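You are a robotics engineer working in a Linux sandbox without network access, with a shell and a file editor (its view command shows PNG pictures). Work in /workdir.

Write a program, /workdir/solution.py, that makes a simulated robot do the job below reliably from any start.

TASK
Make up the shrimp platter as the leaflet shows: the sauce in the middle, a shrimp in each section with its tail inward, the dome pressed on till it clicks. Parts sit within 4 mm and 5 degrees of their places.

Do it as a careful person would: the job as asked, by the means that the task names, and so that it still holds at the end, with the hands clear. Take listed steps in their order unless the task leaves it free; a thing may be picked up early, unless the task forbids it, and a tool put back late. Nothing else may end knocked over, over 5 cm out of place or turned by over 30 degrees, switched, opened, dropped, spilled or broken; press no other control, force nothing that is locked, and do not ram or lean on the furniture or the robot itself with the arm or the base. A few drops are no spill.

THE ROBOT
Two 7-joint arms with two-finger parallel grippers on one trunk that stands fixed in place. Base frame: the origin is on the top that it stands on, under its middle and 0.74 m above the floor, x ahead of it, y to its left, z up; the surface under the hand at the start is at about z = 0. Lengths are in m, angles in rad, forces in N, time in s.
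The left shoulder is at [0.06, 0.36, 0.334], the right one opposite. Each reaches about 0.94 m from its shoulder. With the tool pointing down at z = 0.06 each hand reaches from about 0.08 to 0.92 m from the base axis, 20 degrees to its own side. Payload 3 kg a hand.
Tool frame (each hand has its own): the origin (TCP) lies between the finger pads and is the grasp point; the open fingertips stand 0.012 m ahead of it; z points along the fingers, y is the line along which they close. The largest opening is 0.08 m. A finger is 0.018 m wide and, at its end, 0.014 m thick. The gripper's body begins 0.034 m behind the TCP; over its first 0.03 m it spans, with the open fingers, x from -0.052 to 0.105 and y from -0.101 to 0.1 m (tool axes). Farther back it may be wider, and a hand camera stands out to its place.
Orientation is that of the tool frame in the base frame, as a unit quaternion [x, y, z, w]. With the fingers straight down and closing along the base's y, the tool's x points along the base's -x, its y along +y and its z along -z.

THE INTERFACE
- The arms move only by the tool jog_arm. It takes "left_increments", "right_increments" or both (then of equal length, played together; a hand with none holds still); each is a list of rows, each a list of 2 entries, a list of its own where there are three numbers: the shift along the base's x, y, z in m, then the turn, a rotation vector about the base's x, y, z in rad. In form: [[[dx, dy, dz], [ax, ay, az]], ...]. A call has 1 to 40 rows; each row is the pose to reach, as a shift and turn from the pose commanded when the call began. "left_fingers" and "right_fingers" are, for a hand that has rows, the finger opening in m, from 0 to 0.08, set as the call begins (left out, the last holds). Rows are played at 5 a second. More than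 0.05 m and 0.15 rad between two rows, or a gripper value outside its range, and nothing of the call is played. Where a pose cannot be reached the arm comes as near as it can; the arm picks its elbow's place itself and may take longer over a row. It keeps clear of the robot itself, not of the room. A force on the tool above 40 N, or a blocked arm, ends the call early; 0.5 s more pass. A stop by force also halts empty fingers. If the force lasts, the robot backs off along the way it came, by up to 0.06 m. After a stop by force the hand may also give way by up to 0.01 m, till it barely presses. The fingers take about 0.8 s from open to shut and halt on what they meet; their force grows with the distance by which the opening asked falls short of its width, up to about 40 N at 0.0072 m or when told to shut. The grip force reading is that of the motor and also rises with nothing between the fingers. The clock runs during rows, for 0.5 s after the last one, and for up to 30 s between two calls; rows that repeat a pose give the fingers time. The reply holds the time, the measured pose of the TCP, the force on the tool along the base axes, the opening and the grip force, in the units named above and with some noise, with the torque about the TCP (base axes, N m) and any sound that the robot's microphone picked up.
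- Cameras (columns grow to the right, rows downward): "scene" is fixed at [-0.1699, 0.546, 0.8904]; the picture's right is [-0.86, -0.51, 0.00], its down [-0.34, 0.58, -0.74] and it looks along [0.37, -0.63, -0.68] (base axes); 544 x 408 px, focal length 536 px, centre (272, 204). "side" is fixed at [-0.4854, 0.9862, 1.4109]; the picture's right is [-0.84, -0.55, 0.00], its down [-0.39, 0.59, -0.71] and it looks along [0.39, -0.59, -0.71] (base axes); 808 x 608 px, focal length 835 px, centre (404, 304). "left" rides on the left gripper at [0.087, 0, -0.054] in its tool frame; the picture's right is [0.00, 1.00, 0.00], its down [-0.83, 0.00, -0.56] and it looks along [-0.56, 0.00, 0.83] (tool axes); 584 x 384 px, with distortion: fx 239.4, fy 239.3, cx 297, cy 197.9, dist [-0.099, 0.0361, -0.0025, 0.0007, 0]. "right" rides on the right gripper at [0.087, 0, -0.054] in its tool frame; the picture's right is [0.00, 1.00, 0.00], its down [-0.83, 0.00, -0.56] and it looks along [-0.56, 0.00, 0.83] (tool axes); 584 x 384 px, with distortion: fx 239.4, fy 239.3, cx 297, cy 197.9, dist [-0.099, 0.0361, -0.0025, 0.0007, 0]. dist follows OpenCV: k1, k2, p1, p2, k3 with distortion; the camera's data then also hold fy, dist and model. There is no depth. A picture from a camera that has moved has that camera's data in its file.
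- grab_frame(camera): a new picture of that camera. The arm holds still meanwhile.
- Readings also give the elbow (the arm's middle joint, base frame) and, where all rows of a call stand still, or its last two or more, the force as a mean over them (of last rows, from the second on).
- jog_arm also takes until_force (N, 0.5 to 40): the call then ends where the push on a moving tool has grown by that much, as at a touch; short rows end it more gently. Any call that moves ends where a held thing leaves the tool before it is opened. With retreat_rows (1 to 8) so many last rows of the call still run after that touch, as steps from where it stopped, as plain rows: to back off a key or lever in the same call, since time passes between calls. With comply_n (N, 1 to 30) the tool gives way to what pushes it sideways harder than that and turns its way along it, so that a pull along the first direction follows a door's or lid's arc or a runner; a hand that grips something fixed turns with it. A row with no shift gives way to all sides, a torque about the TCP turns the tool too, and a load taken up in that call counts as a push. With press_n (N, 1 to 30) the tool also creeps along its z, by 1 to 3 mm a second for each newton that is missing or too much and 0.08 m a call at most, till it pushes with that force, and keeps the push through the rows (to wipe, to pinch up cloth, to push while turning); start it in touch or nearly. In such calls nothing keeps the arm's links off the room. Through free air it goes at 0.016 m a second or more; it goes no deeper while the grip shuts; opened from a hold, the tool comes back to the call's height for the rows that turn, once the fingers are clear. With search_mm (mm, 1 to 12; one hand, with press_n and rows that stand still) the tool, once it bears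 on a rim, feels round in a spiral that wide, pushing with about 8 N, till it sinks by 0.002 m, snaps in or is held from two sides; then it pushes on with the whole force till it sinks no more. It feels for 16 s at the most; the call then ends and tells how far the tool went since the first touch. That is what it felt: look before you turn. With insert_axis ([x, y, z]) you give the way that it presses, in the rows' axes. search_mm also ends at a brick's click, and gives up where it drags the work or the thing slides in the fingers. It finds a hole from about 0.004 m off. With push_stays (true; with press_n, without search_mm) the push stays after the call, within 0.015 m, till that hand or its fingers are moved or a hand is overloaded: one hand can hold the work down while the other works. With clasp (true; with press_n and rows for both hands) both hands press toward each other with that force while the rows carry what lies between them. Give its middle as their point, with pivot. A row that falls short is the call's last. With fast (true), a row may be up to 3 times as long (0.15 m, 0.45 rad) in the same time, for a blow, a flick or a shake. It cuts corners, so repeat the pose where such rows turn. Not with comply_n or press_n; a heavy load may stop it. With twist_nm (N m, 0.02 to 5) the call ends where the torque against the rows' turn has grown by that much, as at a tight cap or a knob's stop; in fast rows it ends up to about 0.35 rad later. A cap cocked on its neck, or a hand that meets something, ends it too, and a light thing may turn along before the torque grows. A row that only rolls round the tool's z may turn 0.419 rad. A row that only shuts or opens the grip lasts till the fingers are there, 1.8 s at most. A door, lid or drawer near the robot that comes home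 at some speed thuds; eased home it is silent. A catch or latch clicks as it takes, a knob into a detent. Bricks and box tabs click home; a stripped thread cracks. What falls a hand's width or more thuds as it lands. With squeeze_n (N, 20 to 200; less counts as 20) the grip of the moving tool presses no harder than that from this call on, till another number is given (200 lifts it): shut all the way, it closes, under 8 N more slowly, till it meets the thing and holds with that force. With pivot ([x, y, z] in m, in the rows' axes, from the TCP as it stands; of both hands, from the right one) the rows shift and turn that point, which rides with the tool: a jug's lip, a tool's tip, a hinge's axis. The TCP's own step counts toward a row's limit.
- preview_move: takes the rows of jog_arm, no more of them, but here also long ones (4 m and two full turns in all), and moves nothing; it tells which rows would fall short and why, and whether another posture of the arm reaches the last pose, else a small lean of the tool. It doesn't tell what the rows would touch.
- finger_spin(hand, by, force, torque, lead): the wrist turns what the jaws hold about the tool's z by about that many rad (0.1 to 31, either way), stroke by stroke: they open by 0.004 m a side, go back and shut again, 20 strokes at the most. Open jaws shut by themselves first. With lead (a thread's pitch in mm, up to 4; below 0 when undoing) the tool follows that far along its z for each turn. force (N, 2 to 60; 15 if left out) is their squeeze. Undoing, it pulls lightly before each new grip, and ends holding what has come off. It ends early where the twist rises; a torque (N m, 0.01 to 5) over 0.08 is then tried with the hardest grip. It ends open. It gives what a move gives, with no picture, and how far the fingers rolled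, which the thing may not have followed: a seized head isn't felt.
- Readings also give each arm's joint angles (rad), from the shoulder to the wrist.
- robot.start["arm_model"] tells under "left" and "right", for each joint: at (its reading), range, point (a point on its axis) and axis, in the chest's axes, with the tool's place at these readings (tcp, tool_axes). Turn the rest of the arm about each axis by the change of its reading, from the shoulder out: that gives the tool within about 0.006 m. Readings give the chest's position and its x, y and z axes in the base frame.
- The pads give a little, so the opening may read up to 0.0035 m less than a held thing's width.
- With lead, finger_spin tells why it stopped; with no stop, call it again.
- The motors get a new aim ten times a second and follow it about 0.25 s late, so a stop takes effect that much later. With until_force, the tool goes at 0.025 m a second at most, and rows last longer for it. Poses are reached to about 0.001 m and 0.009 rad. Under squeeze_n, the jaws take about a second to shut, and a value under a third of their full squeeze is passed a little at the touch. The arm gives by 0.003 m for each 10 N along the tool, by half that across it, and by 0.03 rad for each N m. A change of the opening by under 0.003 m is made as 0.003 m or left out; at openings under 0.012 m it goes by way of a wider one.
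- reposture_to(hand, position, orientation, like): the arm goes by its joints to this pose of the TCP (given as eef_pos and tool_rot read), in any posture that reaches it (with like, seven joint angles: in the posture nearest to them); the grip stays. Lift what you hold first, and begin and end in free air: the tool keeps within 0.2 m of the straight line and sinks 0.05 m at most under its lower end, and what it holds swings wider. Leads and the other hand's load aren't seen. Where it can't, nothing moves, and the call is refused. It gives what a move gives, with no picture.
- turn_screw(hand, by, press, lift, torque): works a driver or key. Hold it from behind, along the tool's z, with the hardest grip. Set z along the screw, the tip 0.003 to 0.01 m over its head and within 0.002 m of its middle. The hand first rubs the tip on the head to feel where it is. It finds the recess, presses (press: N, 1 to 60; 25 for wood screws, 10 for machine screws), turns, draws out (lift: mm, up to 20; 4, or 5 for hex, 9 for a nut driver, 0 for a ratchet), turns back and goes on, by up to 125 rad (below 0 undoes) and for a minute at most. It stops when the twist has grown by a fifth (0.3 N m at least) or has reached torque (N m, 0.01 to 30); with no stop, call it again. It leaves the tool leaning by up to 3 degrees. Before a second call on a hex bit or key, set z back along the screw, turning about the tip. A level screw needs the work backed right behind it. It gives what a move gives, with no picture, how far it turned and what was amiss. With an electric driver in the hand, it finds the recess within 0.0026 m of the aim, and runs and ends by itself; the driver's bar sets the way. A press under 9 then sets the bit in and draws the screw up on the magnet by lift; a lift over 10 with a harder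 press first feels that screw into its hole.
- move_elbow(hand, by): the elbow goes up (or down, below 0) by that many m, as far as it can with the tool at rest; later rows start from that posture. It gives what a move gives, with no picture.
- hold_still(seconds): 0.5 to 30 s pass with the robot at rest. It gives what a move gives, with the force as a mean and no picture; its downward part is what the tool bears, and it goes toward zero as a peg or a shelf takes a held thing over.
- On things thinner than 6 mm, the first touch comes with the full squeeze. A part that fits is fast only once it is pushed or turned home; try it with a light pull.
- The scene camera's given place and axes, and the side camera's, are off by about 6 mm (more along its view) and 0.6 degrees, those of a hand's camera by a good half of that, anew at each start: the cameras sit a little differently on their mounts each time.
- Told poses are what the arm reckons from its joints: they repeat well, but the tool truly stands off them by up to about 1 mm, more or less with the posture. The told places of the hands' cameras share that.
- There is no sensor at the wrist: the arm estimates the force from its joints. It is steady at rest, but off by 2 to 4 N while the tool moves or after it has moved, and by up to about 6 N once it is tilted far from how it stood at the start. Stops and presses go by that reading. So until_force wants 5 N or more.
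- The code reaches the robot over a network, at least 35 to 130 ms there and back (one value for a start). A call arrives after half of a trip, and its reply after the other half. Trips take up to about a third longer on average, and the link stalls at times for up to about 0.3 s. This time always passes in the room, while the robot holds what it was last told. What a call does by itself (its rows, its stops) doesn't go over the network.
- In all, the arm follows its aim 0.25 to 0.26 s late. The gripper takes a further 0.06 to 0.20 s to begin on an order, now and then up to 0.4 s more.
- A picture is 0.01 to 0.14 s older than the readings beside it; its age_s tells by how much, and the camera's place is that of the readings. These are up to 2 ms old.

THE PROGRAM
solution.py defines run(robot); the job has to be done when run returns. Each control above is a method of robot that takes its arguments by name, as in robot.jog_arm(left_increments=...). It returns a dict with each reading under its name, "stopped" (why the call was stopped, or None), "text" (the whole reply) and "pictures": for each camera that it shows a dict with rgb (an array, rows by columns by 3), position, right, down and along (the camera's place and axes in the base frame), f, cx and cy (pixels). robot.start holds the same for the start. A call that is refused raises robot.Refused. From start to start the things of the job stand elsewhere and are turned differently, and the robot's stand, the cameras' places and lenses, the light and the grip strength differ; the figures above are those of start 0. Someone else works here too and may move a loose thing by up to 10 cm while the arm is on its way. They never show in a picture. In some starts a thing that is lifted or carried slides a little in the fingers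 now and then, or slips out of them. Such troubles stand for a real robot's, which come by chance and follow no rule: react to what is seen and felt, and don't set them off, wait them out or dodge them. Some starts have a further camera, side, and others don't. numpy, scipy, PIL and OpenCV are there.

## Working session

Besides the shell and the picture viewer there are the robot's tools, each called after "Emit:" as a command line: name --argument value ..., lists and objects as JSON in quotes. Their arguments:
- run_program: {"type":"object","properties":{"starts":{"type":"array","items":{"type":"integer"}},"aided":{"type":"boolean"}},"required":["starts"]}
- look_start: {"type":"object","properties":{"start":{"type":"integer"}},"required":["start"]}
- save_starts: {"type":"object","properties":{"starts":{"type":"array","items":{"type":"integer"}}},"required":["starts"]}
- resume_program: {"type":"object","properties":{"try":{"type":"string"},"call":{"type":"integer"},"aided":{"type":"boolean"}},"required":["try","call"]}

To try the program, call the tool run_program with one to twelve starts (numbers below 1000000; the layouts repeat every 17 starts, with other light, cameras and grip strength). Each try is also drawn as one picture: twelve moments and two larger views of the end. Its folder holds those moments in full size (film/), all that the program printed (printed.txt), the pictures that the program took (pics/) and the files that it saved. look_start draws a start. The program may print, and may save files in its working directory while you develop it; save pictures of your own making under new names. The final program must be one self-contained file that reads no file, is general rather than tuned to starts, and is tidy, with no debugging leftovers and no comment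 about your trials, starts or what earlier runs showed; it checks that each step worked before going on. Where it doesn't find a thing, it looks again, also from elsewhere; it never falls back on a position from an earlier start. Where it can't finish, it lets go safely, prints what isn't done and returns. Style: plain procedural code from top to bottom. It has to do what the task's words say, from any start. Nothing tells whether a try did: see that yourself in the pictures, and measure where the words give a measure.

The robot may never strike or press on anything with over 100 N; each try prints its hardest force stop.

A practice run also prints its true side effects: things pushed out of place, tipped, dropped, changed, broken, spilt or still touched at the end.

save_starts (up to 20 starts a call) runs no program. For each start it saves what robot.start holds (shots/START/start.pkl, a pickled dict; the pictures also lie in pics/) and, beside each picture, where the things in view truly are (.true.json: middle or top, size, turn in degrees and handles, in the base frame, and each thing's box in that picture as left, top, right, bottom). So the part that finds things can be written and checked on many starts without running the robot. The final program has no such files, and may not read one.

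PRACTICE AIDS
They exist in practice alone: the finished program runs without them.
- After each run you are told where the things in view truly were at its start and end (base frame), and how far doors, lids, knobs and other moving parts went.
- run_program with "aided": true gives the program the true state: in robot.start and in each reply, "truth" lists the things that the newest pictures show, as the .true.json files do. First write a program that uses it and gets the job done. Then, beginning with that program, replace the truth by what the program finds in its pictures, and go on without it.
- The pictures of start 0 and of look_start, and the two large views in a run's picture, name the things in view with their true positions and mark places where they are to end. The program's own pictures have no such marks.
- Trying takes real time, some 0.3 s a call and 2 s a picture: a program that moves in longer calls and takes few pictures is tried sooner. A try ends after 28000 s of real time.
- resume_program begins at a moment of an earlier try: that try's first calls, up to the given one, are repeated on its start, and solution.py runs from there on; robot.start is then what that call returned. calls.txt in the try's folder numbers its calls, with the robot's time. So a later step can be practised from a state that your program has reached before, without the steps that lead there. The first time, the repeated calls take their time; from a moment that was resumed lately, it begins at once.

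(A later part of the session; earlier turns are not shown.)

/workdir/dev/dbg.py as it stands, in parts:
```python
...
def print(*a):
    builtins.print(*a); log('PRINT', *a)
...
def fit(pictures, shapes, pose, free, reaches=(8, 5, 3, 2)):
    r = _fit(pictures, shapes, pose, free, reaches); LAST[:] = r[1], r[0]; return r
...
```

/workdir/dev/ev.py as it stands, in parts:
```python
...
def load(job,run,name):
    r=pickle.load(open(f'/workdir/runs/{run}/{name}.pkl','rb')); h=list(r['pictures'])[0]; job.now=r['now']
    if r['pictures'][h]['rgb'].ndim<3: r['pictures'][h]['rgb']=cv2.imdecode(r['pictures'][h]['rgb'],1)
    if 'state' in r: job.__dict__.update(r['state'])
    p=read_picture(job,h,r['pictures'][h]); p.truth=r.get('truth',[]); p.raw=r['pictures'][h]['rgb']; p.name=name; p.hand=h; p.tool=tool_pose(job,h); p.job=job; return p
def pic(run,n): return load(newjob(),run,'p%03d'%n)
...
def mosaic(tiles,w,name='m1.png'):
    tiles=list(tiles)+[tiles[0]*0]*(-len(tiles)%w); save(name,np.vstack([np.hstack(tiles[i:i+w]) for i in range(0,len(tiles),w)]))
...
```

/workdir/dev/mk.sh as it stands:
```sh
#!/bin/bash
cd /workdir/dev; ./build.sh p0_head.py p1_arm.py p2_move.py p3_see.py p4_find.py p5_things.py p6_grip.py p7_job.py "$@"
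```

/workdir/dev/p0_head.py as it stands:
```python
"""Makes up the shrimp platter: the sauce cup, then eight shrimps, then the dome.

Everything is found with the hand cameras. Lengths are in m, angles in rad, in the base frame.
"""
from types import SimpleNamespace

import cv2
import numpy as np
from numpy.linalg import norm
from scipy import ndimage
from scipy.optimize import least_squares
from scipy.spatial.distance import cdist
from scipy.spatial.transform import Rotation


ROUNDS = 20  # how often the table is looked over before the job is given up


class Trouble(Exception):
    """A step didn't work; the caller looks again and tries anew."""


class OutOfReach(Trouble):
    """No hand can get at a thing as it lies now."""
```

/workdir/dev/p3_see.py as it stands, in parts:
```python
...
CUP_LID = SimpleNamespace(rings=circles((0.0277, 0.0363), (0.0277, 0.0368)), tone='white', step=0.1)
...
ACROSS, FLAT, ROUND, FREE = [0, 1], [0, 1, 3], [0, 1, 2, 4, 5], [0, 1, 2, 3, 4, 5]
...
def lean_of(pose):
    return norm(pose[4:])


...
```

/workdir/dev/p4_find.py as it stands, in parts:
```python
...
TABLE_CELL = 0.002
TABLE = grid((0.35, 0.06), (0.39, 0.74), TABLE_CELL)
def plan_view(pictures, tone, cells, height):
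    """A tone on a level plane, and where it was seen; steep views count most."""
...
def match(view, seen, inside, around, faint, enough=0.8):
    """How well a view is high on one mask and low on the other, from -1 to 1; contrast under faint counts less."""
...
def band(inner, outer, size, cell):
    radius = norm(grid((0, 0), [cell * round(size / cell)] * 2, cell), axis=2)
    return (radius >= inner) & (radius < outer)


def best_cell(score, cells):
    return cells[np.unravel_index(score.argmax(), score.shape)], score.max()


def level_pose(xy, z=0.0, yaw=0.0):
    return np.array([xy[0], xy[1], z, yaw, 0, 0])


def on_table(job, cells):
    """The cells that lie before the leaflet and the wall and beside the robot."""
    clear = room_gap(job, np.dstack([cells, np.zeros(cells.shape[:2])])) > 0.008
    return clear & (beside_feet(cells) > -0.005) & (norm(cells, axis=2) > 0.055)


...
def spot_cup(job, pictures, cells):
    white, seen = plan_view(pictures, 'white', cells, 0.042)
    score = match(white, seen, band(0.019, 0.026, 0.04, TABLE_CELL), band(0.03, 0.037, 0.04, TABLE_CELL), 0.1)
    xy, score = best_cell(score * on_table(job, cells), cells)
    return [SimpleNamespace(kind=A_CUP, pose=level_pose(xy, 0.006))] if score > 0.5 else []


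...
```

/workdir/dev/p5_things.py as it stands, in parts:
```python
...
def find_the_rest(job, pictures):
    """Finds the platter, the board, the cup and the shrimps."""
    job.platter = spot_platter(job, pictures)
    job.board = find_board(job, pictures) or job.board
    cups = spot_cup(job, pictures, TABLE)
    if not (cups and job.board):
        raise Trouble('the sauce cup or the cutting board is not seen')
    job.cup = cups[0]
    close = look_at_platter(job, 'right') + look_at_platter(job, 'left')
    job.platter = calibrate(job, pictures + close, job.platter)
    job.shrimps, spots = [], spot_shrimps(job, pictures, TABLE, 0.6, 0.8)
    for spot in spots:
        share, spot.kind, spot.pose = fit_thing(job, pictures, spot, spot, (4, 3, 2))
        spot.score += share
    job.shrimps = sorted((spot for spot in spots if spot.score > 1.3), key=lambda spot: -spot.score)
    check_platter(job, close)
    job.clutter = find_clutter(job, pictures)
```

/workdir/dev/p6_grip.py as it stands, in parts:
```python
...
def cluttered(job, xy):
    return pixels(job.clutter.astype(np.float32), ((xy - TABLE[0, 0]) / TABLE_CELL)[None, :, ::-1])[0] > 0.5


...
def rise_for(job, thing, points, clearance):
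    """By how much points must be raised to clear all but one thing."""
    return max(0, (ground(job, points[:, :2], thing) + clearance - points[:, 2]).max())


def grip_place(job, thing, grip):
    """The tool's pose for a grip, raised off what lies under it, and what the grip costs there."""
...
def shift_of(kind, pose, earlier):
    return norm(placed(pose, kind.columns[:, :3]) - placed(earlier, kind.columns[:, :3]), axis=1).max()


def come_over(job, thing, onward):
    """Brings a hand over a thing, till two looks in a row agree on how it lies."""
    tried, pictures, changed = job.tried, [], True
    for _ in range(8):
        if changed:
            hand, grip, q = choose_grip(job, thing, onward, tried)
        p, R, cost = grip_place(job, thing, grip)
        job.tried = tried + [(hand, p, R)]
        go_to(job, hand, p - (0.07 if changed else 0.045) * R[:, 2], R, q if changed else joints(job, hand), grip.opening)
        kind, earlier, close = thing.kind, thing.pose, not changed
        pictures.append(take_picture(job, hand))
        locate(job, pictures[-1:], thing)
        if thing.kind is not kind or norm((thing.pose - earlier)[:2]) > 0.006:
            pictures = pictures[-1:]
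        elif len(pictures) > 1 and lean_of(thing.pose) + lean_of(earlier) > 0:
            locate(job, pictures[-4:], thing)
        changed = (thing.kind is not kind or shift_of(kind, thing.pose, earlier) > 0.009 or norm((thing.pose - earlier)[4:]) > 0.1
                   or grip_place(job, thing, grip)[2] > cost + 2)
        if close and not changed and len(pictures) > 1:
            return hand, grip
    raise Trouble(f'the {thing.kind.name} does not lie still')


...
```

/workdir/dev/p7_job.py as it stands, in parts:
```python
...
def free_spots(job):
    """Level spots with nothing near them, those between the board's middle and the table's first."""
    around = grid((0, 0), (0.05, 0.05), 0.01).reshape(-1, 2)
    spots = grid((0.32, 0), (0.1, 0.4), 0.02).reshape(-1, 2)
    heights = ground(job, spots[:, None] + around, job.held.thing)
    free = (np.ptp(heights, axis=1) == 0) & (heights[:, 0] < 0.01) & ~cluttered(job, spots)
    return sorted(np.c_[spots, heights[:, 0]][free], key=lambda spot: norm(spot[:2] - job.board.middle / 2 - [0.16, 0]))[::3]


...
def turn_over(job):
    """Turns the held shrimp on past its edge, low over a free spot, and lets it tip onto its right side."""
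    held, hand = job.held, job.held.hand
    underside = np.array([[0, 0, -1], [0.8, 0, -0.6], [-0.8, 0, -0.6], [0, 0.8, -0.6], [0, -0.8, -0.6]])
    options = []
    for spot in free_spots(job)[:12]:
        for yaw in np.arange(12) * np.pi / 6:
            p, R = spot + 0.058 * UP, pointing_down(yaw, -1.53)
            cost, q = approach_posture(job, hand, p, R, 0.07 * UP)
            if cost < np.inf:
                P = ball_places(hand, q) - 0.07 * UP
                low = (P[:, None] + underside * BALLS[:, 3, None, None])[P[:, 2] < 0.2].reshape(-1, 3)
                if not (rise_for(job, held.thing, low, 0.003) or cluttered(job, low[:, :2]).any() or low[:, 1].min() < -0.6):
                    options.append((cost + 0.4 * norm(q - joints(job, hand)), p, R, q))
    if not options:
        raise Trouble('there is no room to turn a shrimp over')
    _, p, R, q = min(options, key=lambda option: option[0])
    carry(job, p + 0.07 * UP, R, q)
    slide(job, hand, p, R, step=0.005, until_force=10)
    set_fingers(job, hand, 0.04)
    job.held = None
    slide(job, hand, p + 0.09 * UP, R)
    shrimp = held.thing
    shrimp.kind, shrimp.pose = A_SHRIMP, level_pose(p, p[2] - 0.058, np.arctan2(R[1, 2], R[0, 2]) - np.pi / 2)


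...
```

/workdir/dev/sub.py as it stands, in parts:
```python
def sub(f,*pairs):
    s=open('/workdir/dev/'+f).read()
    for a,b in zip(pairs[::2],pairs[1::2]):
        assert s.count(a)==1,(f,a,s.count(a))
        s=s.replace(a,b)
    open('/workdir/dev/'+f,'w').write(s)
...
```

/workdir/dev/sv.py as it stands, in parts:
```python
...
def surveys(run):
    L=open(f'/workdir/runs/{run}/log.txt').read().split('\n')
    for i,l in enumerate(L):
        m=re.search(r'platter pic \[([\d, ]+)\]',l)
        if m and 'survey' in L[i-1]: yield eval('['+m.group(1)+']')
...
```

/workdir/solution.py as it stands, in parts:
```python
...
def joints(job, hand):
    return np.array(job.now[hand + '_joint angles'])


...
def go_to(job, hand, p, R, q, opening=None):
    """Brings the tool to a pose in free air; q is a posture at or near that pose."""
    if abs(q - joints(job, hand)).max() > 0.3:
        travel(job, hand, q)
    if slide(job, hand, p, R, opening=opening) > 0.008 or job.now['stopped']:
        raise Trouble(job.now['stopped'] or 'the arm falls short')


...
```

```bash
cd /workdir/dev; cat dbg.py; cat build.sh; cat sub.py
```

```text
# ======== development logging only
import pickle, time, traceback, builtins
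ROUNDS = 9
LOG = open('log.txt', 'w'); NPIC = [0]; JOB = [None]; NCALL = [0]
np.set_printoptions(precision=1, suppress=True, linewidth=200)
def log(*a):
    builtins.print('[%d]' % NCALL[0], *a, file=LOG, flush=True)
def print(*a):
    builtins.print(*a); log('PRINT', *a)
def true_of(job, thing):
    T = [o for o in job.truth if {'shrimp': 'cooked', 'sauce cup': 'cocktail', 'dome': 'dome'}[thing.kind.name] in o['name']]
    if not T: return ''
    o = min(T, key=lambda o: norm(o['centre'] - middle(thing)))
    return 'err %s yaw %.1f tilt %d' % ((middle(thing) - o['centre']) * 1000, wrap(np.degrees(thing.pose[3]) - o['yaw'], 360) if thing.kind is A_SHRIMP else 0, o['tilt'])
def show(pose): return '(%.4f %.4f %.4f y%.1f l%.1f)' % (*pose[:3], np.degrees(wrap(pose[3])), np.degrees(lean_of(pose)))
_command = command
def command(job, control, **a):
    JOB[0] = job; NCALL[0] += 1
    try: r = _command(job, control, **a)
    except job.robot.Refused as e:
        NCALL[0] -= 1; log('  REFUSED', control, str(e)[:110], np.array(a.get('like', []))); raise
    snd = r.get('heard', ''); st = r['stopped'] or ''
    if (st and 'as much as was asked' not in st) or snd or (st and a.get('until_force') != 5): log('  STOP', control, st[:80], repr(snd), {k: v for k, v in a.items() if 'increments' not in k and k not in ('position', 'orientation', 'like')})
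    if 'press_n' in a: log(' press z', [round(r[h + '_eef_pos'][2] * 1000, 1) for h in SIDE], [r[h + '_force'] for h in SIDE])
    return r
_read = read_picture
def read_picture(job, hand, shot):
    p = _read(job, hand, shot); p.n = NPIC[0]; NPIC[0] += 1; return p
def take_picture(job, hand):
    command(job, 'hold_still', seconds=0.5); NCALL[0] += 1
    r = job.robot.grab_frame(camera=hand); job.truth = r.get('truth', [])
    r['now'] = {k: v for k, v in job.now.items() if k not in ('pictures', 'truth', 'arm_model')}
    shot = r['pictures'][hand]; raw = shot['rgb']; shot['rgb'] = cv2.imencode('.png', raw)[1]
    r['state'] = {k: getattr(job, k, None) for k in ('mount', 'wood', 'platter', 'leaflet', 'board')}; r['held'] = job.held and (job.held.inside, job.held.thing.kind.name, job.held.thing.kind is AN_UPTURNED_SHRIMP)
    pickle.dump(r, open('p%03d.pkl' % NPIC[0], 'wb')); shot['rgb'] = raw
    return read_picture(job, hand, shot)
_fit = fit; LAST = [0]
def fit(pictures, shapes, pose, free, reaches=(8, 5, 3, 2)):
    r = _fit(pictures, shapes, pose, free, reaches); LAST[:] = r[1], r[0]; return r
_ft = fit_thing; BEST = [0]
def fit_thing(*a):
    r = _ft(*a); BEST[0] = max(BEST[0], r[0]); return r
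_locate = locate
def locate(job, pictures, thing):
    b = thing.pose; BEST[0] = 0
    try: _locate(job, pictures, thing)
    finally:
        rel = ''
        if off_centre(job, thing) < 0.13:
            s = min(sections(job), key=lambda s: norm(s[:2] - thing.pose[:2])) if thing.kind is A_SHRIMP else job.platter
            rel = 'REL %s %.1f' % ((middle(thing) - s[:3])[:2] @ about('z', s[3])[:2, :2] * 1000, np.degrees(wrap(thing.pose[3] - s[3])) * (thing.kind is A_SHRIMP))
        log(' locate', thing.kind.name + 'UP' * (thing.kind is AN_UPTURNED_SHRIMP), 'pic', [p.n for p in pictures], show(thing.pose), 'moved %.1f share %.2f' % (norm(b[:3] - thing.pose[:3]) * 1000, BEST[0]), true_of(job, thing) if len(pictures) == 1 else '', rel)
_lp = locate_platter
def locate_platter(job, pictures):
    b = job.platter
    try: _lp(job, pictures)
    finally: log(' platter pic', [p.n for p in pictures], show(job.platter), (job.platter - b)[:2] * 1000, 'share %.2f' % LAST[0])
_fh = follow_hold
def follow_hold(job, picture=None):
    _fh(job); b = job.held.thing.pose; t = job.held.thing
    if picture is not None:
        m = middle(t); pre = true_of(job, t); _fh(job, picture); R = tool_pose(job, job.held.hand)[1]
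        seen = SimpleNamespace(kind=t.kind, pose=t.pose); d = shift_of(t.kind, seen.pose, b)
        log(' in hand pic', picture.n, t.kind.name, 'shift %.1f' % (d * 1000), 'APPLIED' * int(d > 0.0025), 'lean %.1f share %.2f' % (np.degrees(lean_of(seen.pose)), LAST[0]), 'gap %.1f' % (job.now[job.held.hand + '_finger_gap'] * 1000), '| before', pre, '| seen', true_of(job, seen))
_cg = choose_grip
def choose_grip(job, thing, onward, tried):
    t = time.process_time(); hand, g, q = _cg(job, thing, onward, tried); p, R, c = grip_place(job, thing, g)
    log('choose', thing.kind.name, show(thing.pose), hand, g.use, g.point * 1000, 'op %.0f dir %.0f pitch %.0f follow %.2f cost %.1f rise %.1f t %.1f' % (g.opening * 1000, np.degrees(np.arctan2(g.axes[1, 1], g.axes[0, 1])), np.degrees(g.pitch), g.follow, c, 1000 * (p - tool_for(thing.pose, g)[0])[2], time.process_time() - t), q)
    return hand, g, q
_fd = feel_down
def feel_down(job, hand, p, R):
    s = _fd(job, hand, p, R); log(' feel %.1f' % (s * 1000), (tool_pose(job, hand)[0] - p) @ R * 1000, 'z %.1f' % (tool_pose(job, hand)[0][2] * 1000), 'F', np.array(job.now[hand + '_force'])); return s
_sl = slide
def slide(job, hand, p, R, *a, **k):
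    s = _sl(job, hand, p, R, *a, **k)
    if s > 0.005 and not job.now['stopped']: log('  SHORT %.1f' % (s * 1000), [l[:200] for l in job.now['text'].split('\n') if ': [' not in l and len(l) > 40])
    return s
_sf = set_fingers
def set_fingers(job, hand, o, **k):
    g = _sf(job, hand, o, **k); log(' fingers %.1f -> %.1f  %.0f N' % (o * 1000, g * 1000, job.now[hand + '_gripper_force'])); return g
_lw = level_way
def level_way(job, *a):
    r = _lw(job, *a)
    if job.held and (r[0] > 1): log('  way cost %.1f' % r[0], len(r[1] or []))
    return r
_ir = in_reach
def in_reach(job, hand, p, R):
    NCALL[0] += 1; ok = _ir(job, hand, p, R)
    if not ok: log(' NOT IN REACH', job.robot.preview_move(**rows_to(job, hand, p, R, 0.01))['text'][:300]); NCALL[0] += 1
    return ok
_sv = find_the_rest
def find_the_rest(job, pictures):
    log('survey'); _sv(job, pictures)
    log(' found', len(job.shrimps), 'upturned', sum(s.kind is not A_SHRIMP for s in job.shrimps), 'platter', show(job.platter), 'board', job.board.middle * 1000, job.board.half * 2000, 'mount', job.mount['left'] * 1000, job.mount['right'] * 1000)
def verdict(job):
    T = job.truth; P = [o for o in T if 'blue shrimp' in o['name']]
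    if not P: return
    c = np.array(P[0]['centre']); out = []
    for o in T:
        d = np.array(o['centre']) - c
        if 'cooked' in o['name']:
            a = np.radians(P[0]['yaw']) + np.round((np.arctan2(d[1], d[0]) - np.radians(P[0]['yaw'])) / (np.pi / 4)) * np.pi / 4
            e = (d @ about('z', a) - [0.0867, 0.002, 0.003]) * 1000
            out.append('%.1f/%d/%d' % (norm(e), wrap(o['yaw'] - np.degrees(a), 360), o['tilt']))
        elif 'cocktail' in o['name'] or 'dome' in o['name']: out.append('%s %.1f z%d' % (o['name'][-4:], norm(d[:2]) * 1000, o['centre'][2] * 1000))
    print('VERDICT', ' '.join(out))
_rh = raise_hands
def raise_hands(job):
    if job.now['time'] < 1: return _rh(job)
    for hand in SIDE:
        if tool_pose(job, hand)[0][2] < 0.14: draw_back(job, hand, 0.1)
_fw = find_way
def find_way(job, hand, goal):
    t = time.process_time(); w = _fw(job, hand, goal)
    if len(w) > 2: log('  VIAS', len(w) - 1, 't %.1f' % (time.process_time() - t), goal)
    return w
_run = run
def run(robot):
    t = time.process_time()
    try: _run(robot)
    except Exception: print(traceback.format_exc()[-900:])
    job = JOB[0]
    if getattr(job, 'truth', None): verdict(job)
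    pickle.dump({k: getattr(job, k, None) for k in ('platter',)}, open('end.pkl', 'wb'))
    print('calls', NCALL[0], 'pics', NPIC[0], 'time %.0f cpu %.0f' % (job.now['time'], time.process_time() - t))
_lift = lift
def lift(job):
    try: _lift(job)
    finally: log(' lifted gap %.1f %.0f N' % (job.now[job.held.hand + '_finger_gap'] * 1000, job.now[job.held.hand + '_gripper_force']))
#!/bin/bash
cd /workdir/dev; cat "$@" > ../solution.py; python -m pyflakes ../solution.py 2>/dev/null; python -m py_compile ../solution.py
def sub(f,*pairs):
    s=open('/workdir/dev/'+f).read()
    for a,b in zip(pairs[::2],pairs[1::2]):
        assert s.count(a)==1,(f,a,s.count(a))
        s=s.replace(a,b)
    open('/workdir/dev/'+f,'w').write(s)
def cut(f,first,last,new):
    s=open('/workdir/dev/'+f).read(); i=s.index(first); j=s.index(last,i) if last else len(s)
    open('/workdir/dev/'+f,'w').write(s[:i]+new+s[j:])
```

```bash
cd /workdir/dev; cat > t1.py <<'E'
from ev import *
P=[pic('044_start321',n) for n in range(26,38)]
for p in P:
    o=[o for o in p.truth if 'cocktail' in o['name']]
    print(p.name,p.hand,p.position, o and {k:o[0][k] for k in o[0] if k!='name'})
mosaic([p.raw for p in P[:9]],3)
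E
python t1.py
```

```text
p026 left [0.4 0.1 0.5] {'centre': [0.501, 0.156, 0.026], 'size': [0.056, 0.056, 0.036], 'yaw': -154.0, 'tilt': 83, 'foot_top_z': [-0.011, 0.063]}
p027 left [0.4 0.4 0.4] {'centre': [0.501, 0.156, 0.026], 'size': [0.056, 0.056, 0.036], 'yaw': -154.0, 'tilt': 83, 'foot_top_z': [-0.011, 0.063]}
p028 left [0.2 0.2 0.4] {'centre': [0.501, 0.156, 0.026], 'size': [0.056, 0.056, 0.036], 'yaw': -154.0, 'tilt': 83, 'foot_top_z': [-0.011, 0.063]}
p029 right [ 0.4 -0.1  0.4] {'centre': [0.501, 0.156, 0.026], 'size': [0.056, 0.056, 0.036], 'yaw': -154.0, 'tilt': 83, 'foot_top_z': [-0.011, 0.063]}
p030 right [ 0.3 -0.5  0.4] {'centre': [0.501, 0.156, 0.026], 'size': [0.056, 0.056, 0.036], 'yaw': -154.0, 'tilt': 83, 'foot_top_z': [-0.011, 0.063]}
p031 right [ 0.2 -0.1  0.4] {'centre': [0.501, 0.156, 0.026], 'size': [0.056, 0.056, 0.036], 'yaw': -154.0, 'tilt': 83, 'foot_top_z': [-0.011, 0.063]}
p032 right [0.4 0.3 0.2] {'centre': [0.501, 0.156, 0.026], 'size': [0.056, 0.056, 0.036], 'yaw': -154.0, 'tilt': 83, 'foot_top_z': [-0.011, 0.063]}
p033 right [0.5 0.3 0.2] {'centre': [0.501, 0.156, 0.026], 'size': [0.056, 0.056, 0.036], 'yaw': -154.0, 'tilt': 83, 'foot_top_z': [-0.011, 0.063]}
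p034 left [0.4 0.4 0.2] {'centre': [0.501, 0.156, 0.026], 'size': [0.056, 0.056, 0.036], 'yaw': -154.0, 'tilt': 83, 'foot_top_z': [-0.011, 0.063]}
p035 left [0.4 0.3 0.2] {'centre': [0.501, 0.156, 0.026], 'size': [0.056, 0.056, 0.036], 'yaw': -154.0, 'tilt': 83, 'foot_top_z': [-0.011, 0.063]}
p036 left [0.4 0.3 0.3] {'centre': [0.501, 0.156, 0.026], 'size': [0.056, 0.056, 0.036], 'yaw': -154.0, 'tilt': 83, 'foot_top_z': [-0.011, 0.063]}
p037 right [ 0.5 -0.6  0.2] {'centre': [0.501, 0.156, 0.026], 'size': [0.056, 0.056, 0.036], 'yaw': -154.0, 'tilt': 83, 'foot_top_z': [-0.011, 0.063]}
```

View /workdir/dev/m1.png

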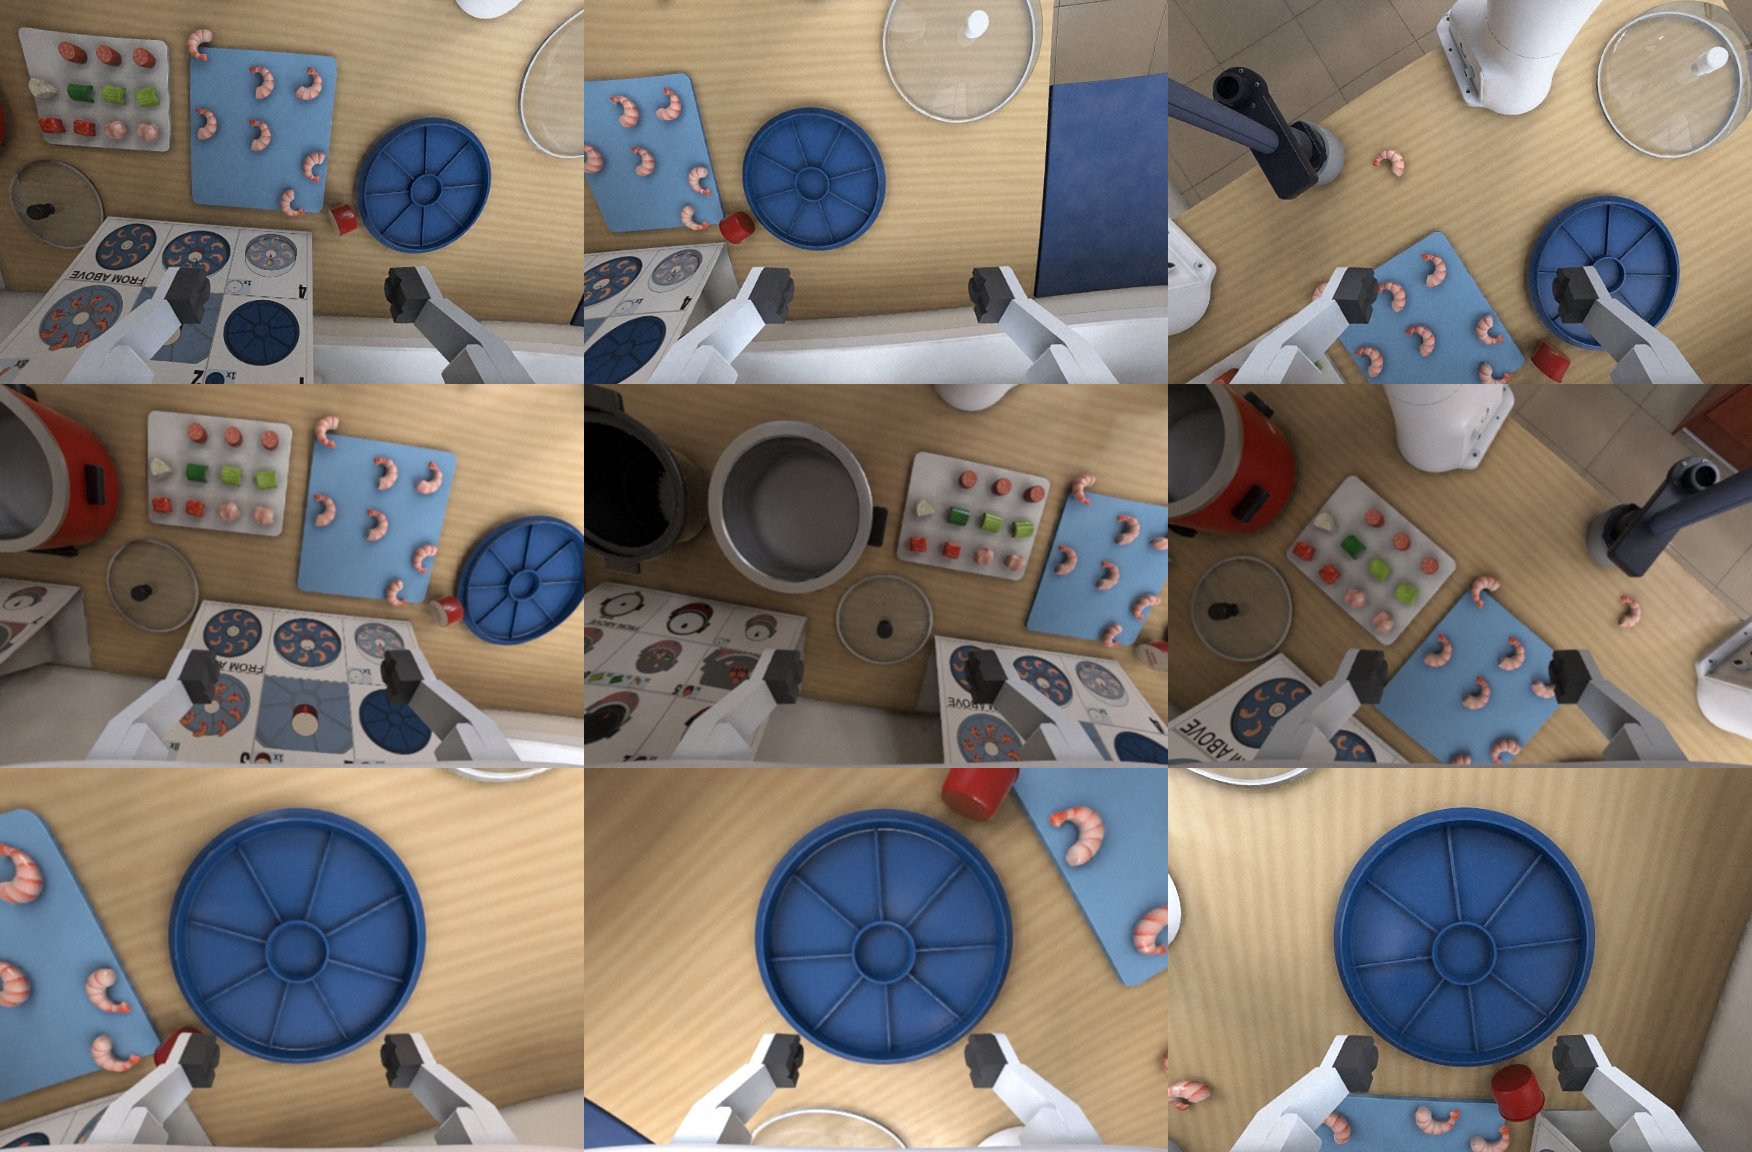

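```bash
cd /workdir/dev; cat > t1.py <<'E'
from sv import *
import glob
for run in sorted(os.path.basename(r) for r in glob.glob('/workdir/runs/04*')+glob.glob('/workdir/runs/039*')):
    try: S=list(surveys(run))
    except Exception as e: continue
    for ns in S[:3]:
        job=pic(run,ns[-1]).job
        W=[load(job,run,'p%03d'%k) for k in range(max(0,ns[0]-6),ns[0])]
        job=pic(run,ns[0]-1).job
        for p in W: p.mount=job.mount[p.hand]
        job.leaflet=pic(run,ns[-1]).job.leaflet
        T=[o for p in W for o in p.truth if 'cocktail' in o['name']]
        white, seen = plan_view(W, 'white', TABLE, 0.042)
        score = match(white, seen, band(0.019, 0.026, 0.04, TABLE_CELL), band(0.03, 0.037, 0.04, TABLE_CELL), 0.1)* on_table(job, TABLE)
        out=[]
        for k in range(3):
            xy,s=best_cell(score,TABLE); score[norm(TABLE-xy,axis=2)<0.04]=0
            pose,share=fit(W,[CUP_LID],level_pose(xy,0.006),ROUND,(4,3,2))
            best1=max(fit([p],[CUP_LID],level_pose(xy,0.006),ACROSS,(4,3,2))[1] for p in W)
            out.append('%s s%.2f sh%.2f b%.2f z%.0f l%.0f'%('T' if T and norm(xy-T[0]['centre'][:2])<0.02 else 'f',s,share,best1,pose[2]*1000,np.degrees(lean_of(pose))))
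        print(run,ns[0],' | '.join(out),flush=True)
E
timeout 570 python t1.py
```

```text
039_start214 6 T s0.93 sh0.77 b1.00 z12 l1 | f s0.60 sh0.08 b0.20 z6 l10 | f s0.59 sh0.13 b0.30 z-5 l16
039_start217 6 T s0.92 sh0.65 b1.00 z2 l1 | f s0.61 sh0.11 b0.28 z0 l15 | f s0.55 sh0.00 b0.00 z7 l0
039_start217 21 T s0.97 sh1.00 b1.00 z7 l1 | f s0.60 sh0.16 b0.24 z-7 l28 | f s0.54 sh0.00 b0.00 z6 l0
039_start217 51 T s0.98 sh0.99 b1.00 z8 l3 | f s0.71 sh0.44 b0.63 z-8 l20 | f s0.65 sh0.30 b0.74 z2 l29
040_start204 6 T s0.93 sh0.75 b1.00 z4 l1 | f s0.59 sh0.19 b0.38 z8 l8 | f s0.48 sh0.30 b0.32 z8 l3
040_start204 20 T s0.94 sh1.00 b1.00 z8 l0 | f s0.58 sh0.14 b0.50 z10 l21 | f s0.48 sh0.22 b0.29 z2 l6
040_start206 6 T s0.94 sh0.49 b1.00 z8 l2 | f s0.58 sh0.12 b0.29 z3 l9 | f s0.54 sh0.00 b0.00 z6 l0
040_start206 60 T s0.97 sh0.99 b1.00 z8 l1 | f s0.70 sh0.66 b0.68 z-17 l13 | f s0.69 sh0.26 b0.60 z14 l21
040_start207 6 T s0.91 sh0.69 b1.00 z12 l1 | f s0.63 sh0.20 b0.40 z-2 l17 | f s0.60 sh0.16 b0.27 z-16 l15
040_start207 48 T s0.98 sh1.00 b1.00 z7 l1 | f s0.70 sh0.62 b0.65 z-22 l3 | f s0.68 sh0.61 b0.68 z-17 l10
040_start207 62 T s0.99 sh1.00 b1.00 z7 l1 | f s0.67 sh0.51 b0.61 z-13 l15 | f s0.66 sh0.58 b0.68 z-15 l10
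040_start208 6 T s0.96 sh0.99 b1.00 z10 l1 | f s0.58 sh0.17 b0.35 z6 l13 | f s0.58 sh0.12 b0.28 z3 l4
040_start209 6 T s0.95 sh0.76 b1.00 z1 l5 | f s0.59 sh0.12 b0.28 z-2 l17 | f s0.59 sh0.08 b0.25 z8 l8
040_start210 6 T s0.93 sh0.67 b1.00 z1 l2 | f s0.55 sh0.30 b0.47 z-5 l28 | f s0.54 sh0.12 b0.28 z4 l8
040_start210 26 T s0.97 sh1.00 b1.00 z7 l1 | f s0.62 sh0.69 b0.54 z-20 l6 | f s0.57 sh0.40 b0.55 z-4 l22
040_start210 74 T s0.97 sh1.00 b1.00 z8 l1 | f s0.70 sh0.48 b0.55 z2 l35 | f s0.68 sh0.64 b0.55 z-18 l18
041_start313 6 T s0.95 sh0.78 b1.00 z3 l0 | f s0.59 sh0.20 b0.28 z-13 l23 | f s0.57 sh0.00 b0.00 z1 l13
041_start313 54 T s0.99 sh1.00 b1.00 z7 l1 | f s0.70 sh0.46 b0.47 z-2 l29 | f s0.68 sh0.44 b0.48 z-12 l18
041_start313 70 T s0.99 sh1.00 b1.00 z7 l0 | f s0.70 sh0.53 b0.59 z-5 l25 | f s0.67 sh0.26 b0.54 z12 l15
041_start314 6 T s0.91 sh0.63 b1.00 z5 l1 | f s0.59 sh0.37 b0.35 z3 l6 | f s0.53 sh0.14 b0.28 z4 l8
041_start317 6 T s0.92 sh0.83 b1.00 z10 l1 | f s0.54 sh0.34 b0.42 z7 l3 | f s0.51 sh0.14 b0.32 z-1 l12
041_start317 23 T s0.97 sh1.00 b1.00 z8 l2 | f s0.70 sh0.42 b0.59 z1 l28 | f s0.53 sh0.25 b0.32 z5 l35
041_start318 6 T s0.90 sh0.86 b1.00 z-2 l14 | f s0.59 sh0.15 b0.29 z9 l14 | f s0.56 sh0.00 b0.00 z8 l4
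041_start318 47 T s0.98 sh1.00 b1.00 z7 l0 | f s0.66 sh0.55 b0.52 z-17 l10 | f s0.63 sh0.48 b0.60 z-12 l14
041_start320 6 T s0.92 sh0.61 b1.00 z-1 l2 | f s0.55 sh0.00 b0.00 z11 l11 | f s0.53 sh0.11 b0.28 z2 l7
041_start321 6 T s0.95 sh0.97 b1.00 z8 l1 | f s0.52 sh0.38 b0.40 z7 l11 | f s0.51 sh0.11 b0.28 z-0 l15
042_start321 6 T s0.98 sh0.97 b1.00 z6 l1 | f s0.68 sh0.39 b0.64 z7 l10 | f s0.66 sh0.40 b0.56 z-16 l19
042_start321 28 T s0.98 sh1.00 b1.00 z7 l1 | f s0.68 sh0.29 b0.62 z9 l0 | f s0.66 sh0.31 b0.36 z6 l13
042_start321 40 T s0.99 sh1.00 b1.00 z7 l1 | f s0.69 sh0.38 b0.62 z5 l15 | f s0.63 sh0.50 b0.56 z-8 l22
043_start321 6 T s0.95 sh0.89 b1.00 z7 l1 | f s0.52 sh0.37 b0.42 z6 l7 | f s0.51 sh0.11 b0.30 z-0 l5
043_start321 25 T s0.94 sh1.00 b0.98 z19 l1 | f s0.54 sh0.49 b0.35 z4 l25 | f s0.51 sh0.18 b0.30 z-8 l16
043_start321 56 T s0.98 sh1.00 b1.00 z7 l1 | f s0.51 sh0.41 b0.34 z15 l23 | f s0.51 sh0.14 b0.27 z4 l1
044_start321 6 T s0.95 sh0.98 b1.00 z7 l2 | f s0.70 sh0.00 b0.00 z6 l0 | f s0.54 sh0.30 b0.33 z7 l1
044_start321 19 T s0.89 sh1.00 b0.63 z16 l21 | f s0.65 sh0.24 b0.33 z5 l10 | f s0.51 sh0.19 b0.29 z-4 l27
044_start321 32 f s0.63 sh0.35 b0.38 z4 l3 | f s0.52 sh0.19 b0.26 z-14 l18 | f s0.52 sh0.23 b0.33 z6 l22
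```

```bash
cd /workdir/dev; cat > e1.py <<'E'
from sub import *
sub('p4_find.py',"""pose=level_pose(xy, 0.006))] if score > 0.5 else []""","""pose=level_pose(xy, 0.006), score=score)] if score > 0.5 else []""")
sub('p5_things.py',"""    cups = spot_cup(job, pictures, TABLE)
""","""    cups = [cup for cup in spot_cup(job, pictures, TABLE)
            if max(cup.score, fit(pictures, [CUP_LID], cup.pose, ROUND)[1]) > 0.8]
""")
sub('p6_grip.py',"""        go_to(job, hand, p - (0.07 if changed else 0.045) * R[:, 2], R, q if changed else joints(job, hand), grip.opening)
        kind, earlier, close = thing.kind, thing.pose, not changed
""","""        kind, earlier, close = thing.kind, thing.pose, not changed
        go_to(job, hand, p - (0.045 if close else 0.07) * R[:, 2], R, joints(job, hand) if close else q, grip.opening)
""","""        changed = (thing.kind is not kind or shift_of(kind, thing.pose, earlier) > 0.009 or norm((thing.pose - earlier)[4:]) > 0.1
                   or grip_place(job, thing, grip)[2] > cost + 2)
""","""        changed = (thing.kind is not kind or shift_of(kind, thing.pose, earlier) > 0.009
                   or lean_of(thing.pose - earlier) > 0.1 or grip_place(job, thing, grip)[2] > cost + 2)
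""")
sub('p7_job.py',"""    return sorted(np.c_[spots, heights[:, 0]][free], key=lambda spot: norm(spot[:2] - job.board.middle / 2 - [0.16, 0]))[::3]
""","""    handiest = (job.board.middle + [0.32, 0]) / 2
    return sorted(np.c_[spots, heights[:, 0]][free], key=lambda spot: norm(spot[:2] - handiest))[::3]
""","""                if not (rise_for(job, held.thing, low, 0.003) or cluttered(job, low[:, :2]).any() or low[:, 1].min() < -0.6):
""","""                clear = not rise_for(job, held.thing, low, 0.003) and not cluttered(job, low[:, :2]).any()
                if clear and low[:, 1].min() > -0.6:
""")
E
python e1.py; ./mk.sh; awk 'length>120{print FILENAME": "FNR": "length}' ../solution.py; wc -l ../solution.py; cp ../solution.py ../dev/final_a.py
```

```text
1586 ../solution.py
```

Emit:
run_program --starts '[408,409,410,411,412,413]' --aided false

```text
start 408: the program ran to its end; ended at 622 s after 413 calls; force stops 0; side effects: none; picture: runs/045_start408/film.png
truly, at the start (base frame, m): blue shrimp platter middle [0.357, -0.011, 0.012], turned -91.0 degrees; cocktail sauce cup middle [0.48, -0.218, 0.026], turned -102.0 degrees; cooked shrimp middle [0.106, -0.104, 0.008], turned -106.0 degrees; cooked shrimp middle [0.131, -0.224, 0.008], turned 96.0 degrees; cooked shrimp middle [0.487, -0.483, 0.008], turned -26.0 degrees; cooked shrimp middle [0.412, -0.306, 0.016], turned 139.0 degrees; cooked shrimp middle [0.269, -0.211, 0.016], turned 107.0 degrees; cooked shrimp middle [0.265, -0.421, 0.016], turned -67.0 degrees; cooked shrimp middle [0.489, -0.302, 0.016], turned 170.0 degrees; cooked shrimp middle [0.259, -0.327, 0.016], turned 15.0 degrees; clear platter dome middle [0.347, 0.299, 0.042], turned 86.0 degrees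; shrimp platter leaflet middle [0.633, -0.394, 0.133], turned -90.0 degrees; chicken piece middle [0.367, -0.51, 0.02], turned -97.0 degrees; blue cutting board middle [0.358, -0.31, 0.004], turned -90.0 degrees; chicken piece middle [0.367, -0.571, 0.02], turned -70.0 degrees; celery piece middle [0.306, -0.51, 0.017], turned -75.0 degrees
truly, at the end (base frame, m): blue shrimp platter middle [0.357, -0.01, 0.012], turned -91.0 degrees; cocktail sauce cup middle [0.356, -0.01, 0.025], turned 123.0 degrees; cooked shrimp middle [0.296, -0.071, 0.015], turned -137.0 degrees; cooked shrimp middle [0.271, -0.011, 0.015], turned 177.0 degrees; cooked shrimp middle [0.357, 0.077, 0.015], turned 88.0 degrees; cooked shrimp middle [0.443, -0.009, 0.015], turned 0.0 degrees; cooked shrimp middle [0.418, 0.052, 0.015], turned 46.0 degrees; cooked shrimp middle [0.294, 0.052, 0.015], turned 133.0 degrees; cooked shrimp middle [0.357, -0.098, 0.015], turned -91.0 degrees; cooked shrimp middle [0.418, -0.071, 0.015], turned -45.0 degrees; clear platter dome middle [0.357, -0.01, 0.056], turned 86.0 degrees; blue cutting board middle [0.358, -0.31, 0.004], turned -90.0 degrees
truly, parts that move: third window sash turns from 0 (shut) to 80 (open) degrees: 0 at the start, 0 to 0 on the way, 0 at the end
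The shrimp platter is made up and its dome has clicked home.

start 409: the program ran to its end; ended at 829 s after 553 calls; force stops 0; side effects: none; picture: runs/045_start409/film.png
truly, at the start (base frame, m): blue shrimp platter middle [0.538, 0.19, 0.012], turned 92.0 degrees; cocktail sauce cup middle [0.448, -0.027, 0.026], turned -90.0 degrees; cooked shrimp middle [0.253, 0.266, 0.008], turned -2.0 degrees; cooked shrimp middle [0.101, -0.021, 0.008], turned 129.0 degrees; cooked shrimp middle [0.22, -0.239, 0.013], turned 175.0 degrees; cooked shrimp middle [0.35, 0.2, 0.008], turned 110.0 degrees; cooked shrimp middle [0.514, -0.14, 0.012], turned -89.0 degrees; cooked shrimp middle [0.479, -0.252, 0.012], turned 173.0 degrees; cooked shrimp middle [0.277, 0.097, 0.008], turned -113.0 degrees; cooked shrimp middle [0.358, -0.182, 0.016], turned -110.0 degrees; clear platter dome middle [0.284, 0.488, 0.042], turned 84.0 degrees; shrimp platter leaflet middle [0.651, -0.191, 0.133], turned -91.0 degrees; blue cutting board middle [0.358, -0.11, 0.004], turned -90.0 degrees; chicken piece middle [0.367, -0.31, 0.02], turned -97.0 degrees
truly, at the end (base frame, m): blue shrimp platter middle [0.538, 0.19, 0.012], turned 92.0 degrees; cocktail sauce cup middle [0.537, 0.192, 0.025], turned 90.0 degrees; cooked shrimp middle [0.602, 0.132, 0.015], turned -42.0 degrees; cooked shrimp middle [0.624, 0.195, 0.015], turned 2.0 degrees; cooked shrimp middle [0.479, 0.124, 0.015], turned -136.0 degrees; cooked shrimp middle [0.595, 0.255, 0.015], turned 45.0 degrees; cooked shrimp middle [0.473, 0.246, 0.015], turned 136.0 degrees; cooked shrimp middle [0.451, 0.185, 0.015], turned -177.0 degrees; cooked shrimp middle [0.543, 0.103, 0.015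], turned -88.0 degrees; cooked shrimp middle [0.532, 0.275, 0.015], turned 92.0 degrees; clear platter dome middle [0.538, 0.19, 0.056], turned 84.0 degrees; blue cutting board middle [0.358, -0.11, 0.004], turned -90.0 degrees; shrimp platter leaflet middle [0.651, -0.191, 0.133], turned -91.0 degrees
truly, parts that move: third window sash turns from 0 (shut) to 80 (open) degrees: 0 at the start, 0 to 0 on the way, 0 at the end
the shrimp is not where it was seen; looking again
The shrimp platter is made up and its dome has clicked home.

start 410: the program ran to its end; ended at 728 s after 498 calls; force stops 0; side effects: none; picture: runs/045_start410/film.png
truly, at the start (base frame, m): blue shrimp platter middle [0.375, 0.188, 0.012], turned 91.0 degrees; cocktail sauce cup middle [0.391, -0.205, 0.026], turned 53.0 degrees; cooked shrimp middle [0.133, -0.059, 0.012], turned 114.0 degrees; cooked shrimp middle [0.322, -0.299, 0.008], turned -177.0 degrees; cooked shrimp middle [0.137, -0.148, 0.013], turned 80.0 degrees; cooked shrimp middle [0.214, -0.205, 0.016], turned 99.0 degrees; cooked shrimp middle [0.289, -0.201, 0.016], turned 173.0 degrees; cooked shrimp middle [0.412, -0.322, 0.008], turned -177.0 degrees; cooked shrimp middle [0.211, -0.027, 0.016], turned 83.0 degrees; cooked shrimp middle [0.258, -0.118, 0.016], turned -140.0 degrees; clear platter dome middle [0.317, 0.508, 0.042], turned -21.0 degrees; shrimp platter leaflet middle [0.592, -0.265, 0.133], turned -90.0 degrees; blue cutting board middle [0.286, -0.138, 0.004], turned -90.0 degrees
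truly, at the end (base frame, m): blue shrimp platter middle [0.376, 0.189, 0.012], turned 91.0 degrees; cocktail sauce cup middle [0.375, 0.188, 0.025], turned 53.0 degrees; cooked shrimp middle [0.312, 0.248, 0.015], turned 136.0 degrees; cooked shrimp middle [0.381, 0.103, 0.015], turned -87.0 degrees; cooked shrimp middle [0.318, 0.126, 0.015], turned -134.0 degrees; cooked shrimp middle [0.463, 0.193, 0.015], turned 2.0 degrees; cooked shrimp middle [0.439, 0.131, 0.015], turned -45.0 degrees; cooked shrimp middle [0.289, 0.185, 0.015], turned -180.0 degrees; cooked shrimp middle [0.37, 0.275, 0.015], turned 90.0 degrees; cooked shrimp middle [0.433, 0.254, 0.015], turned 46.0 degrees; clear platter dome middle [0.376, 0.189, 0.056], turned -21.0 degrees; blue cutting board middle [0.286, -0.138, 0.004], turned -90.0 degrees
The shrimp platter is made up and its dome has clicked home.

start 411: the program ran to its end; ended at 1164 s after 810 calls; force stops 1, the hardest at 40 N; side effects: none; picture: runs/045_start411/film.png
truly, at the start (base frame, m): blue shrimp platter middle [0.269, 0.2, 0.012], turned 88.0 degrees; cocktail sauce cup middle [0.203, -0.083, 0.026], turned 27.0 degrees; cooked shrimp middle [0.405, -0.343, 0.008], turned -166.0 degrees; cooked shrimp middle [0.371, 0.011, 0.008], turned -162.0 degrees; cooked shrimp middle [0.242, 0.005, 0.008], turned 152.0 degrees; cooked shrimp middle [0.469, 0.2, 0.008], turned 16.0 degrees; cooked shrimp middle [0.4, -0.185, 0.016], turned 107.0 degrees; cooked shrimp middle [0.034, -0.186, 0.008], turned 167.0 degrees; cooked shrimp middle [0.485, 0.009, 0.008], turned -43.0 degrees; cooked shrimp middle [0.3, -0.225, 0.016], turned -31.0 degrees; clear platter dome middle [0.354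, 0.514, 0.042], turned 7.0 degrees; shrimp platter leaflet middle [0.592, -0.265, 0.133], turned -90.0 degrees; blue cutting board middle [0.308, -0.16, 0.004], turned -90.0 degrees; chicken piece middle [0.317, -0.36, 0.02], turned -97.0 degrees
truly, at the end (base frame, m): blue shrimp platter middle [0.268, 0.201, 0.012], turned 88.0 degrees; cocktail sauce cup middle [0.269, 0.202, 0.025], turned 27.0 degrees; cooked shrimp middle [0.266, 0.113, 0.015], turned -93.0 degrees; cooked shrimp middle [0.206, 0.14, 0.015], turned -138.0 degrees; cooked shrimp middle [0.329, 0.263, 0.015], turned 41.0 degrees; cooked shrimp middle [0.18, 0.202, 0.015], turned 179.0 degrees; cooked shrimp middle [0.354, 0.201, 0.015], turned 0.0 degrees; cooked shrimp middle [0.269, 0.288, 0.015], turned 86.0 degrees; cooked shrimp middle [0.206, 0.263, 0.015], turned 132.0 degrees; cooked shrimp middle [0.328, 0.141, 0.015], turned -47.0 degrees; clear platter dome middle [0.268, 0.201, 0.056], turned 6.0 degrees; blue cutting board middle [0.308, -0.16, 0.004], turned -90.0 degrees
truly, parts that move: third window sash turns from 0 (shut) to 80 (open) degrees: 0 at the start, 0 to 0 on the way, 0 at the end; treat box lid flap turns from 90 (shut) to 0 (open) degrees: 0 at the start, 0 to 0 on the way, 0 at the end
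the arm does not come to its posture; looking again
The shrimp platter is made up and its dome has clicked home.

start 412: the program ran to its end; ended at 1062 s after 704 calls; force stops 0; side effects: none; picture: runs/045_start412/film.png
truly, at the start (base frame, m): blue shrimp platter middle [0.38, 0.084, 0.012], turned -88.0 degrees; cocktail sauce cup middle [0.435, -0.203, 0.026], turned 8.0 degrees; cooked shrimp middle [0.262, -0.098, 0.016], turned 16.0 degrees; cooked shrimp middle [0.121, -0.106, 0.008], turned 14.0 degrees; cooked shrimp middle [0.269, -0.291, 0.016], turned 5.0 degrees; cooked shrimp middle [0.376, -0.119, 0.016], turned -142.0 degrees; cooked shrimp middle [0.489, -0.393, 0.008], turned 30.0 degrees; cooked shrimp middle [0.359, -0.291, 0.016], turned -10.0 degrees; cooked shrimp middle [0.066, -0.223, 0.008], turned -8.0 degrees; cooked shrimp middle [0.492, -0.28, 0.016], turned -168.0 degrees; clear platter dome middle [0.322, 0.418, 0.042], turned -69.0 degrees; shrimp platter leaflet middle [0.647, -0.302, 0.133], turned -89.0 degrees; chicken piece middle [0.367, -0.41, 0.02], turned -97.0 degrees; blue cutting board middle [0.358, -0.21, 0.004], turned -90.0 degrees; celery piece middle [0.306, -0.41, 0.017], turned -75.0 degrees; chicken piece middle [0.367, -0.471, 0.02], turned -70.0 degrees
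truly, at the end (base frame, m): blue shrimp platter middle [0.38, 0.084, 0.012], turned -88.0 degrees; cocktail sauce cup middle [0.382, 0.082, 0.025], turned 97.0 degrees; cooked shrimp middle [0.324, 0.019, 0.015], turned -132.0 degrees; cooked shrimp middle [0.387, -0.002, 0.015], turned -88.0 degrees; cooked shrimp middle [0.439, 0.15, 0.015], turned 49.0 degrees; cooked shrimp middle [0.446, 0.026, 0.015], turned -44.0 degrees; cooked shrimp middle [0.374, 0.171, 0.015], turned 94.0 degrees; cooked shrimp middle [0.468, 0.089, 0.015], turned 0.0 degrees; cooked shrimp middle [0.295, 0.079, 0.015], turned -179.0 degrees; cooked shrimp middle [0.316, 0.142, 0.015], turned 138.0 degrees; clear platter dome middle [0.38, 0.084, 0.056], turned -69.0 degrees; blue cutting board middle [0.358, -0.21, 0.004], turned -90.0 degrees
truly, parts that move: small cooker dial turns from 0 (shut) to 180 (open) degrees: 0 at the start, 0 to 0 on the way, 0 at the end
something is in the way of the sauce cup; looking again
stopped (right hand): the held thing left the tool; the commanded pose is now the measured one; looking again
The shrimp platter is made up and its dome has clicked home.

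start 413: the program ran to its end; ended at 547 s after 384 calls; force stops 0; side effects: none; picture: runs/045_start413/film.png
truly, at the start (base frame, m): blue shrimp platter middle [0.365, 0.148, 0.012], turned -93.0 degrees; cocktail sauce cup middle [0.44, -0.102, 0.026], turned 82.0 degrees; cooked shrimp middle [0.449, -0.325, 0.008], turned 2.0 degrees; cooked shrimp middle [0.258, -0.175, 0.016], turned -113.0 degrees; cooked shrimp middle [0.238, -0.262, 0.016], turned -65.0 degrees; cooked shrimp middle [0.302, -0.052, 0.016], turned -96.0 degrees; cooked shrimp middle [0.344, -0.157, 0.016], turned 11.0 degrees; cooked shrimp middle [0.338, -0.273, 0.016], turned 83.0 degrees; cooked shrimp middle [0.194, -0.07, 0.014], turned -31.0 degrees; cooked shrimp middle [0.451, -0.207, 0.016], turned -18.0 degrees; clear platter dome middle [0.327, 0.444, 0.042], turned -85.0 degrees; shrimp platter leaflet middle [0.643, -0.197, 0.133], turned -88.0 degrees; chicken piece middle [0.367, -0.36, 0.02], turned -97.0 degrees; chicken piece middle [0.367, -0.421, 0.02], turned -71.0 degrees; celery piece middle [0.306, -0.36, 0.017], turned -75.0 degrees; blue cutting board middle [0.344, -0.159, 0.004], turned -89.0 degrees
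truly, at the end (base frame, m): blue shrimp platter middle [0.365, 0.147, 0.012], turned -93.0 degrees; cocktail sauce cup middle [0.366, 0.149, 0.025], turned -98.0 degrees; cooked shrimp middle [0.306, 0.21, 0.015], turned 131.0 degrees; cooked shrimp middle [0.429, 0.209, 0.015], turned 42.0 degrees; cooked shrimp middle [0.367, 0.236, 0.015], turned 87.0 degrees; cooked shrimp middle [0.453, 0.146, 0.015], turned -4.0 degrees; cooked shrimp middle [0.425, 0.086, 0.015], turned -48.0 degrees; cooked shrimp middle [0.303, 0.088, 0.015], turned -137.0 degrees; cooked shrimp middle [0.28, 0.15, 0.015], turned 177.0 degrees; cooked shrimp middle [0.363, 0.062, 0.015], turned -94.0 degrees; clear platter dome middle [0.365, 0.147, 0.056], turned -85.0 degrees; blue cutting board middle [0.344, -0.159, 0.004], turned -89.0 degrees; shrimp platter leaflet middle [0.643, -0.197, 0.133], turned -88.0 degrees
The shrimp platter is made up and its dome has clicked home.
```

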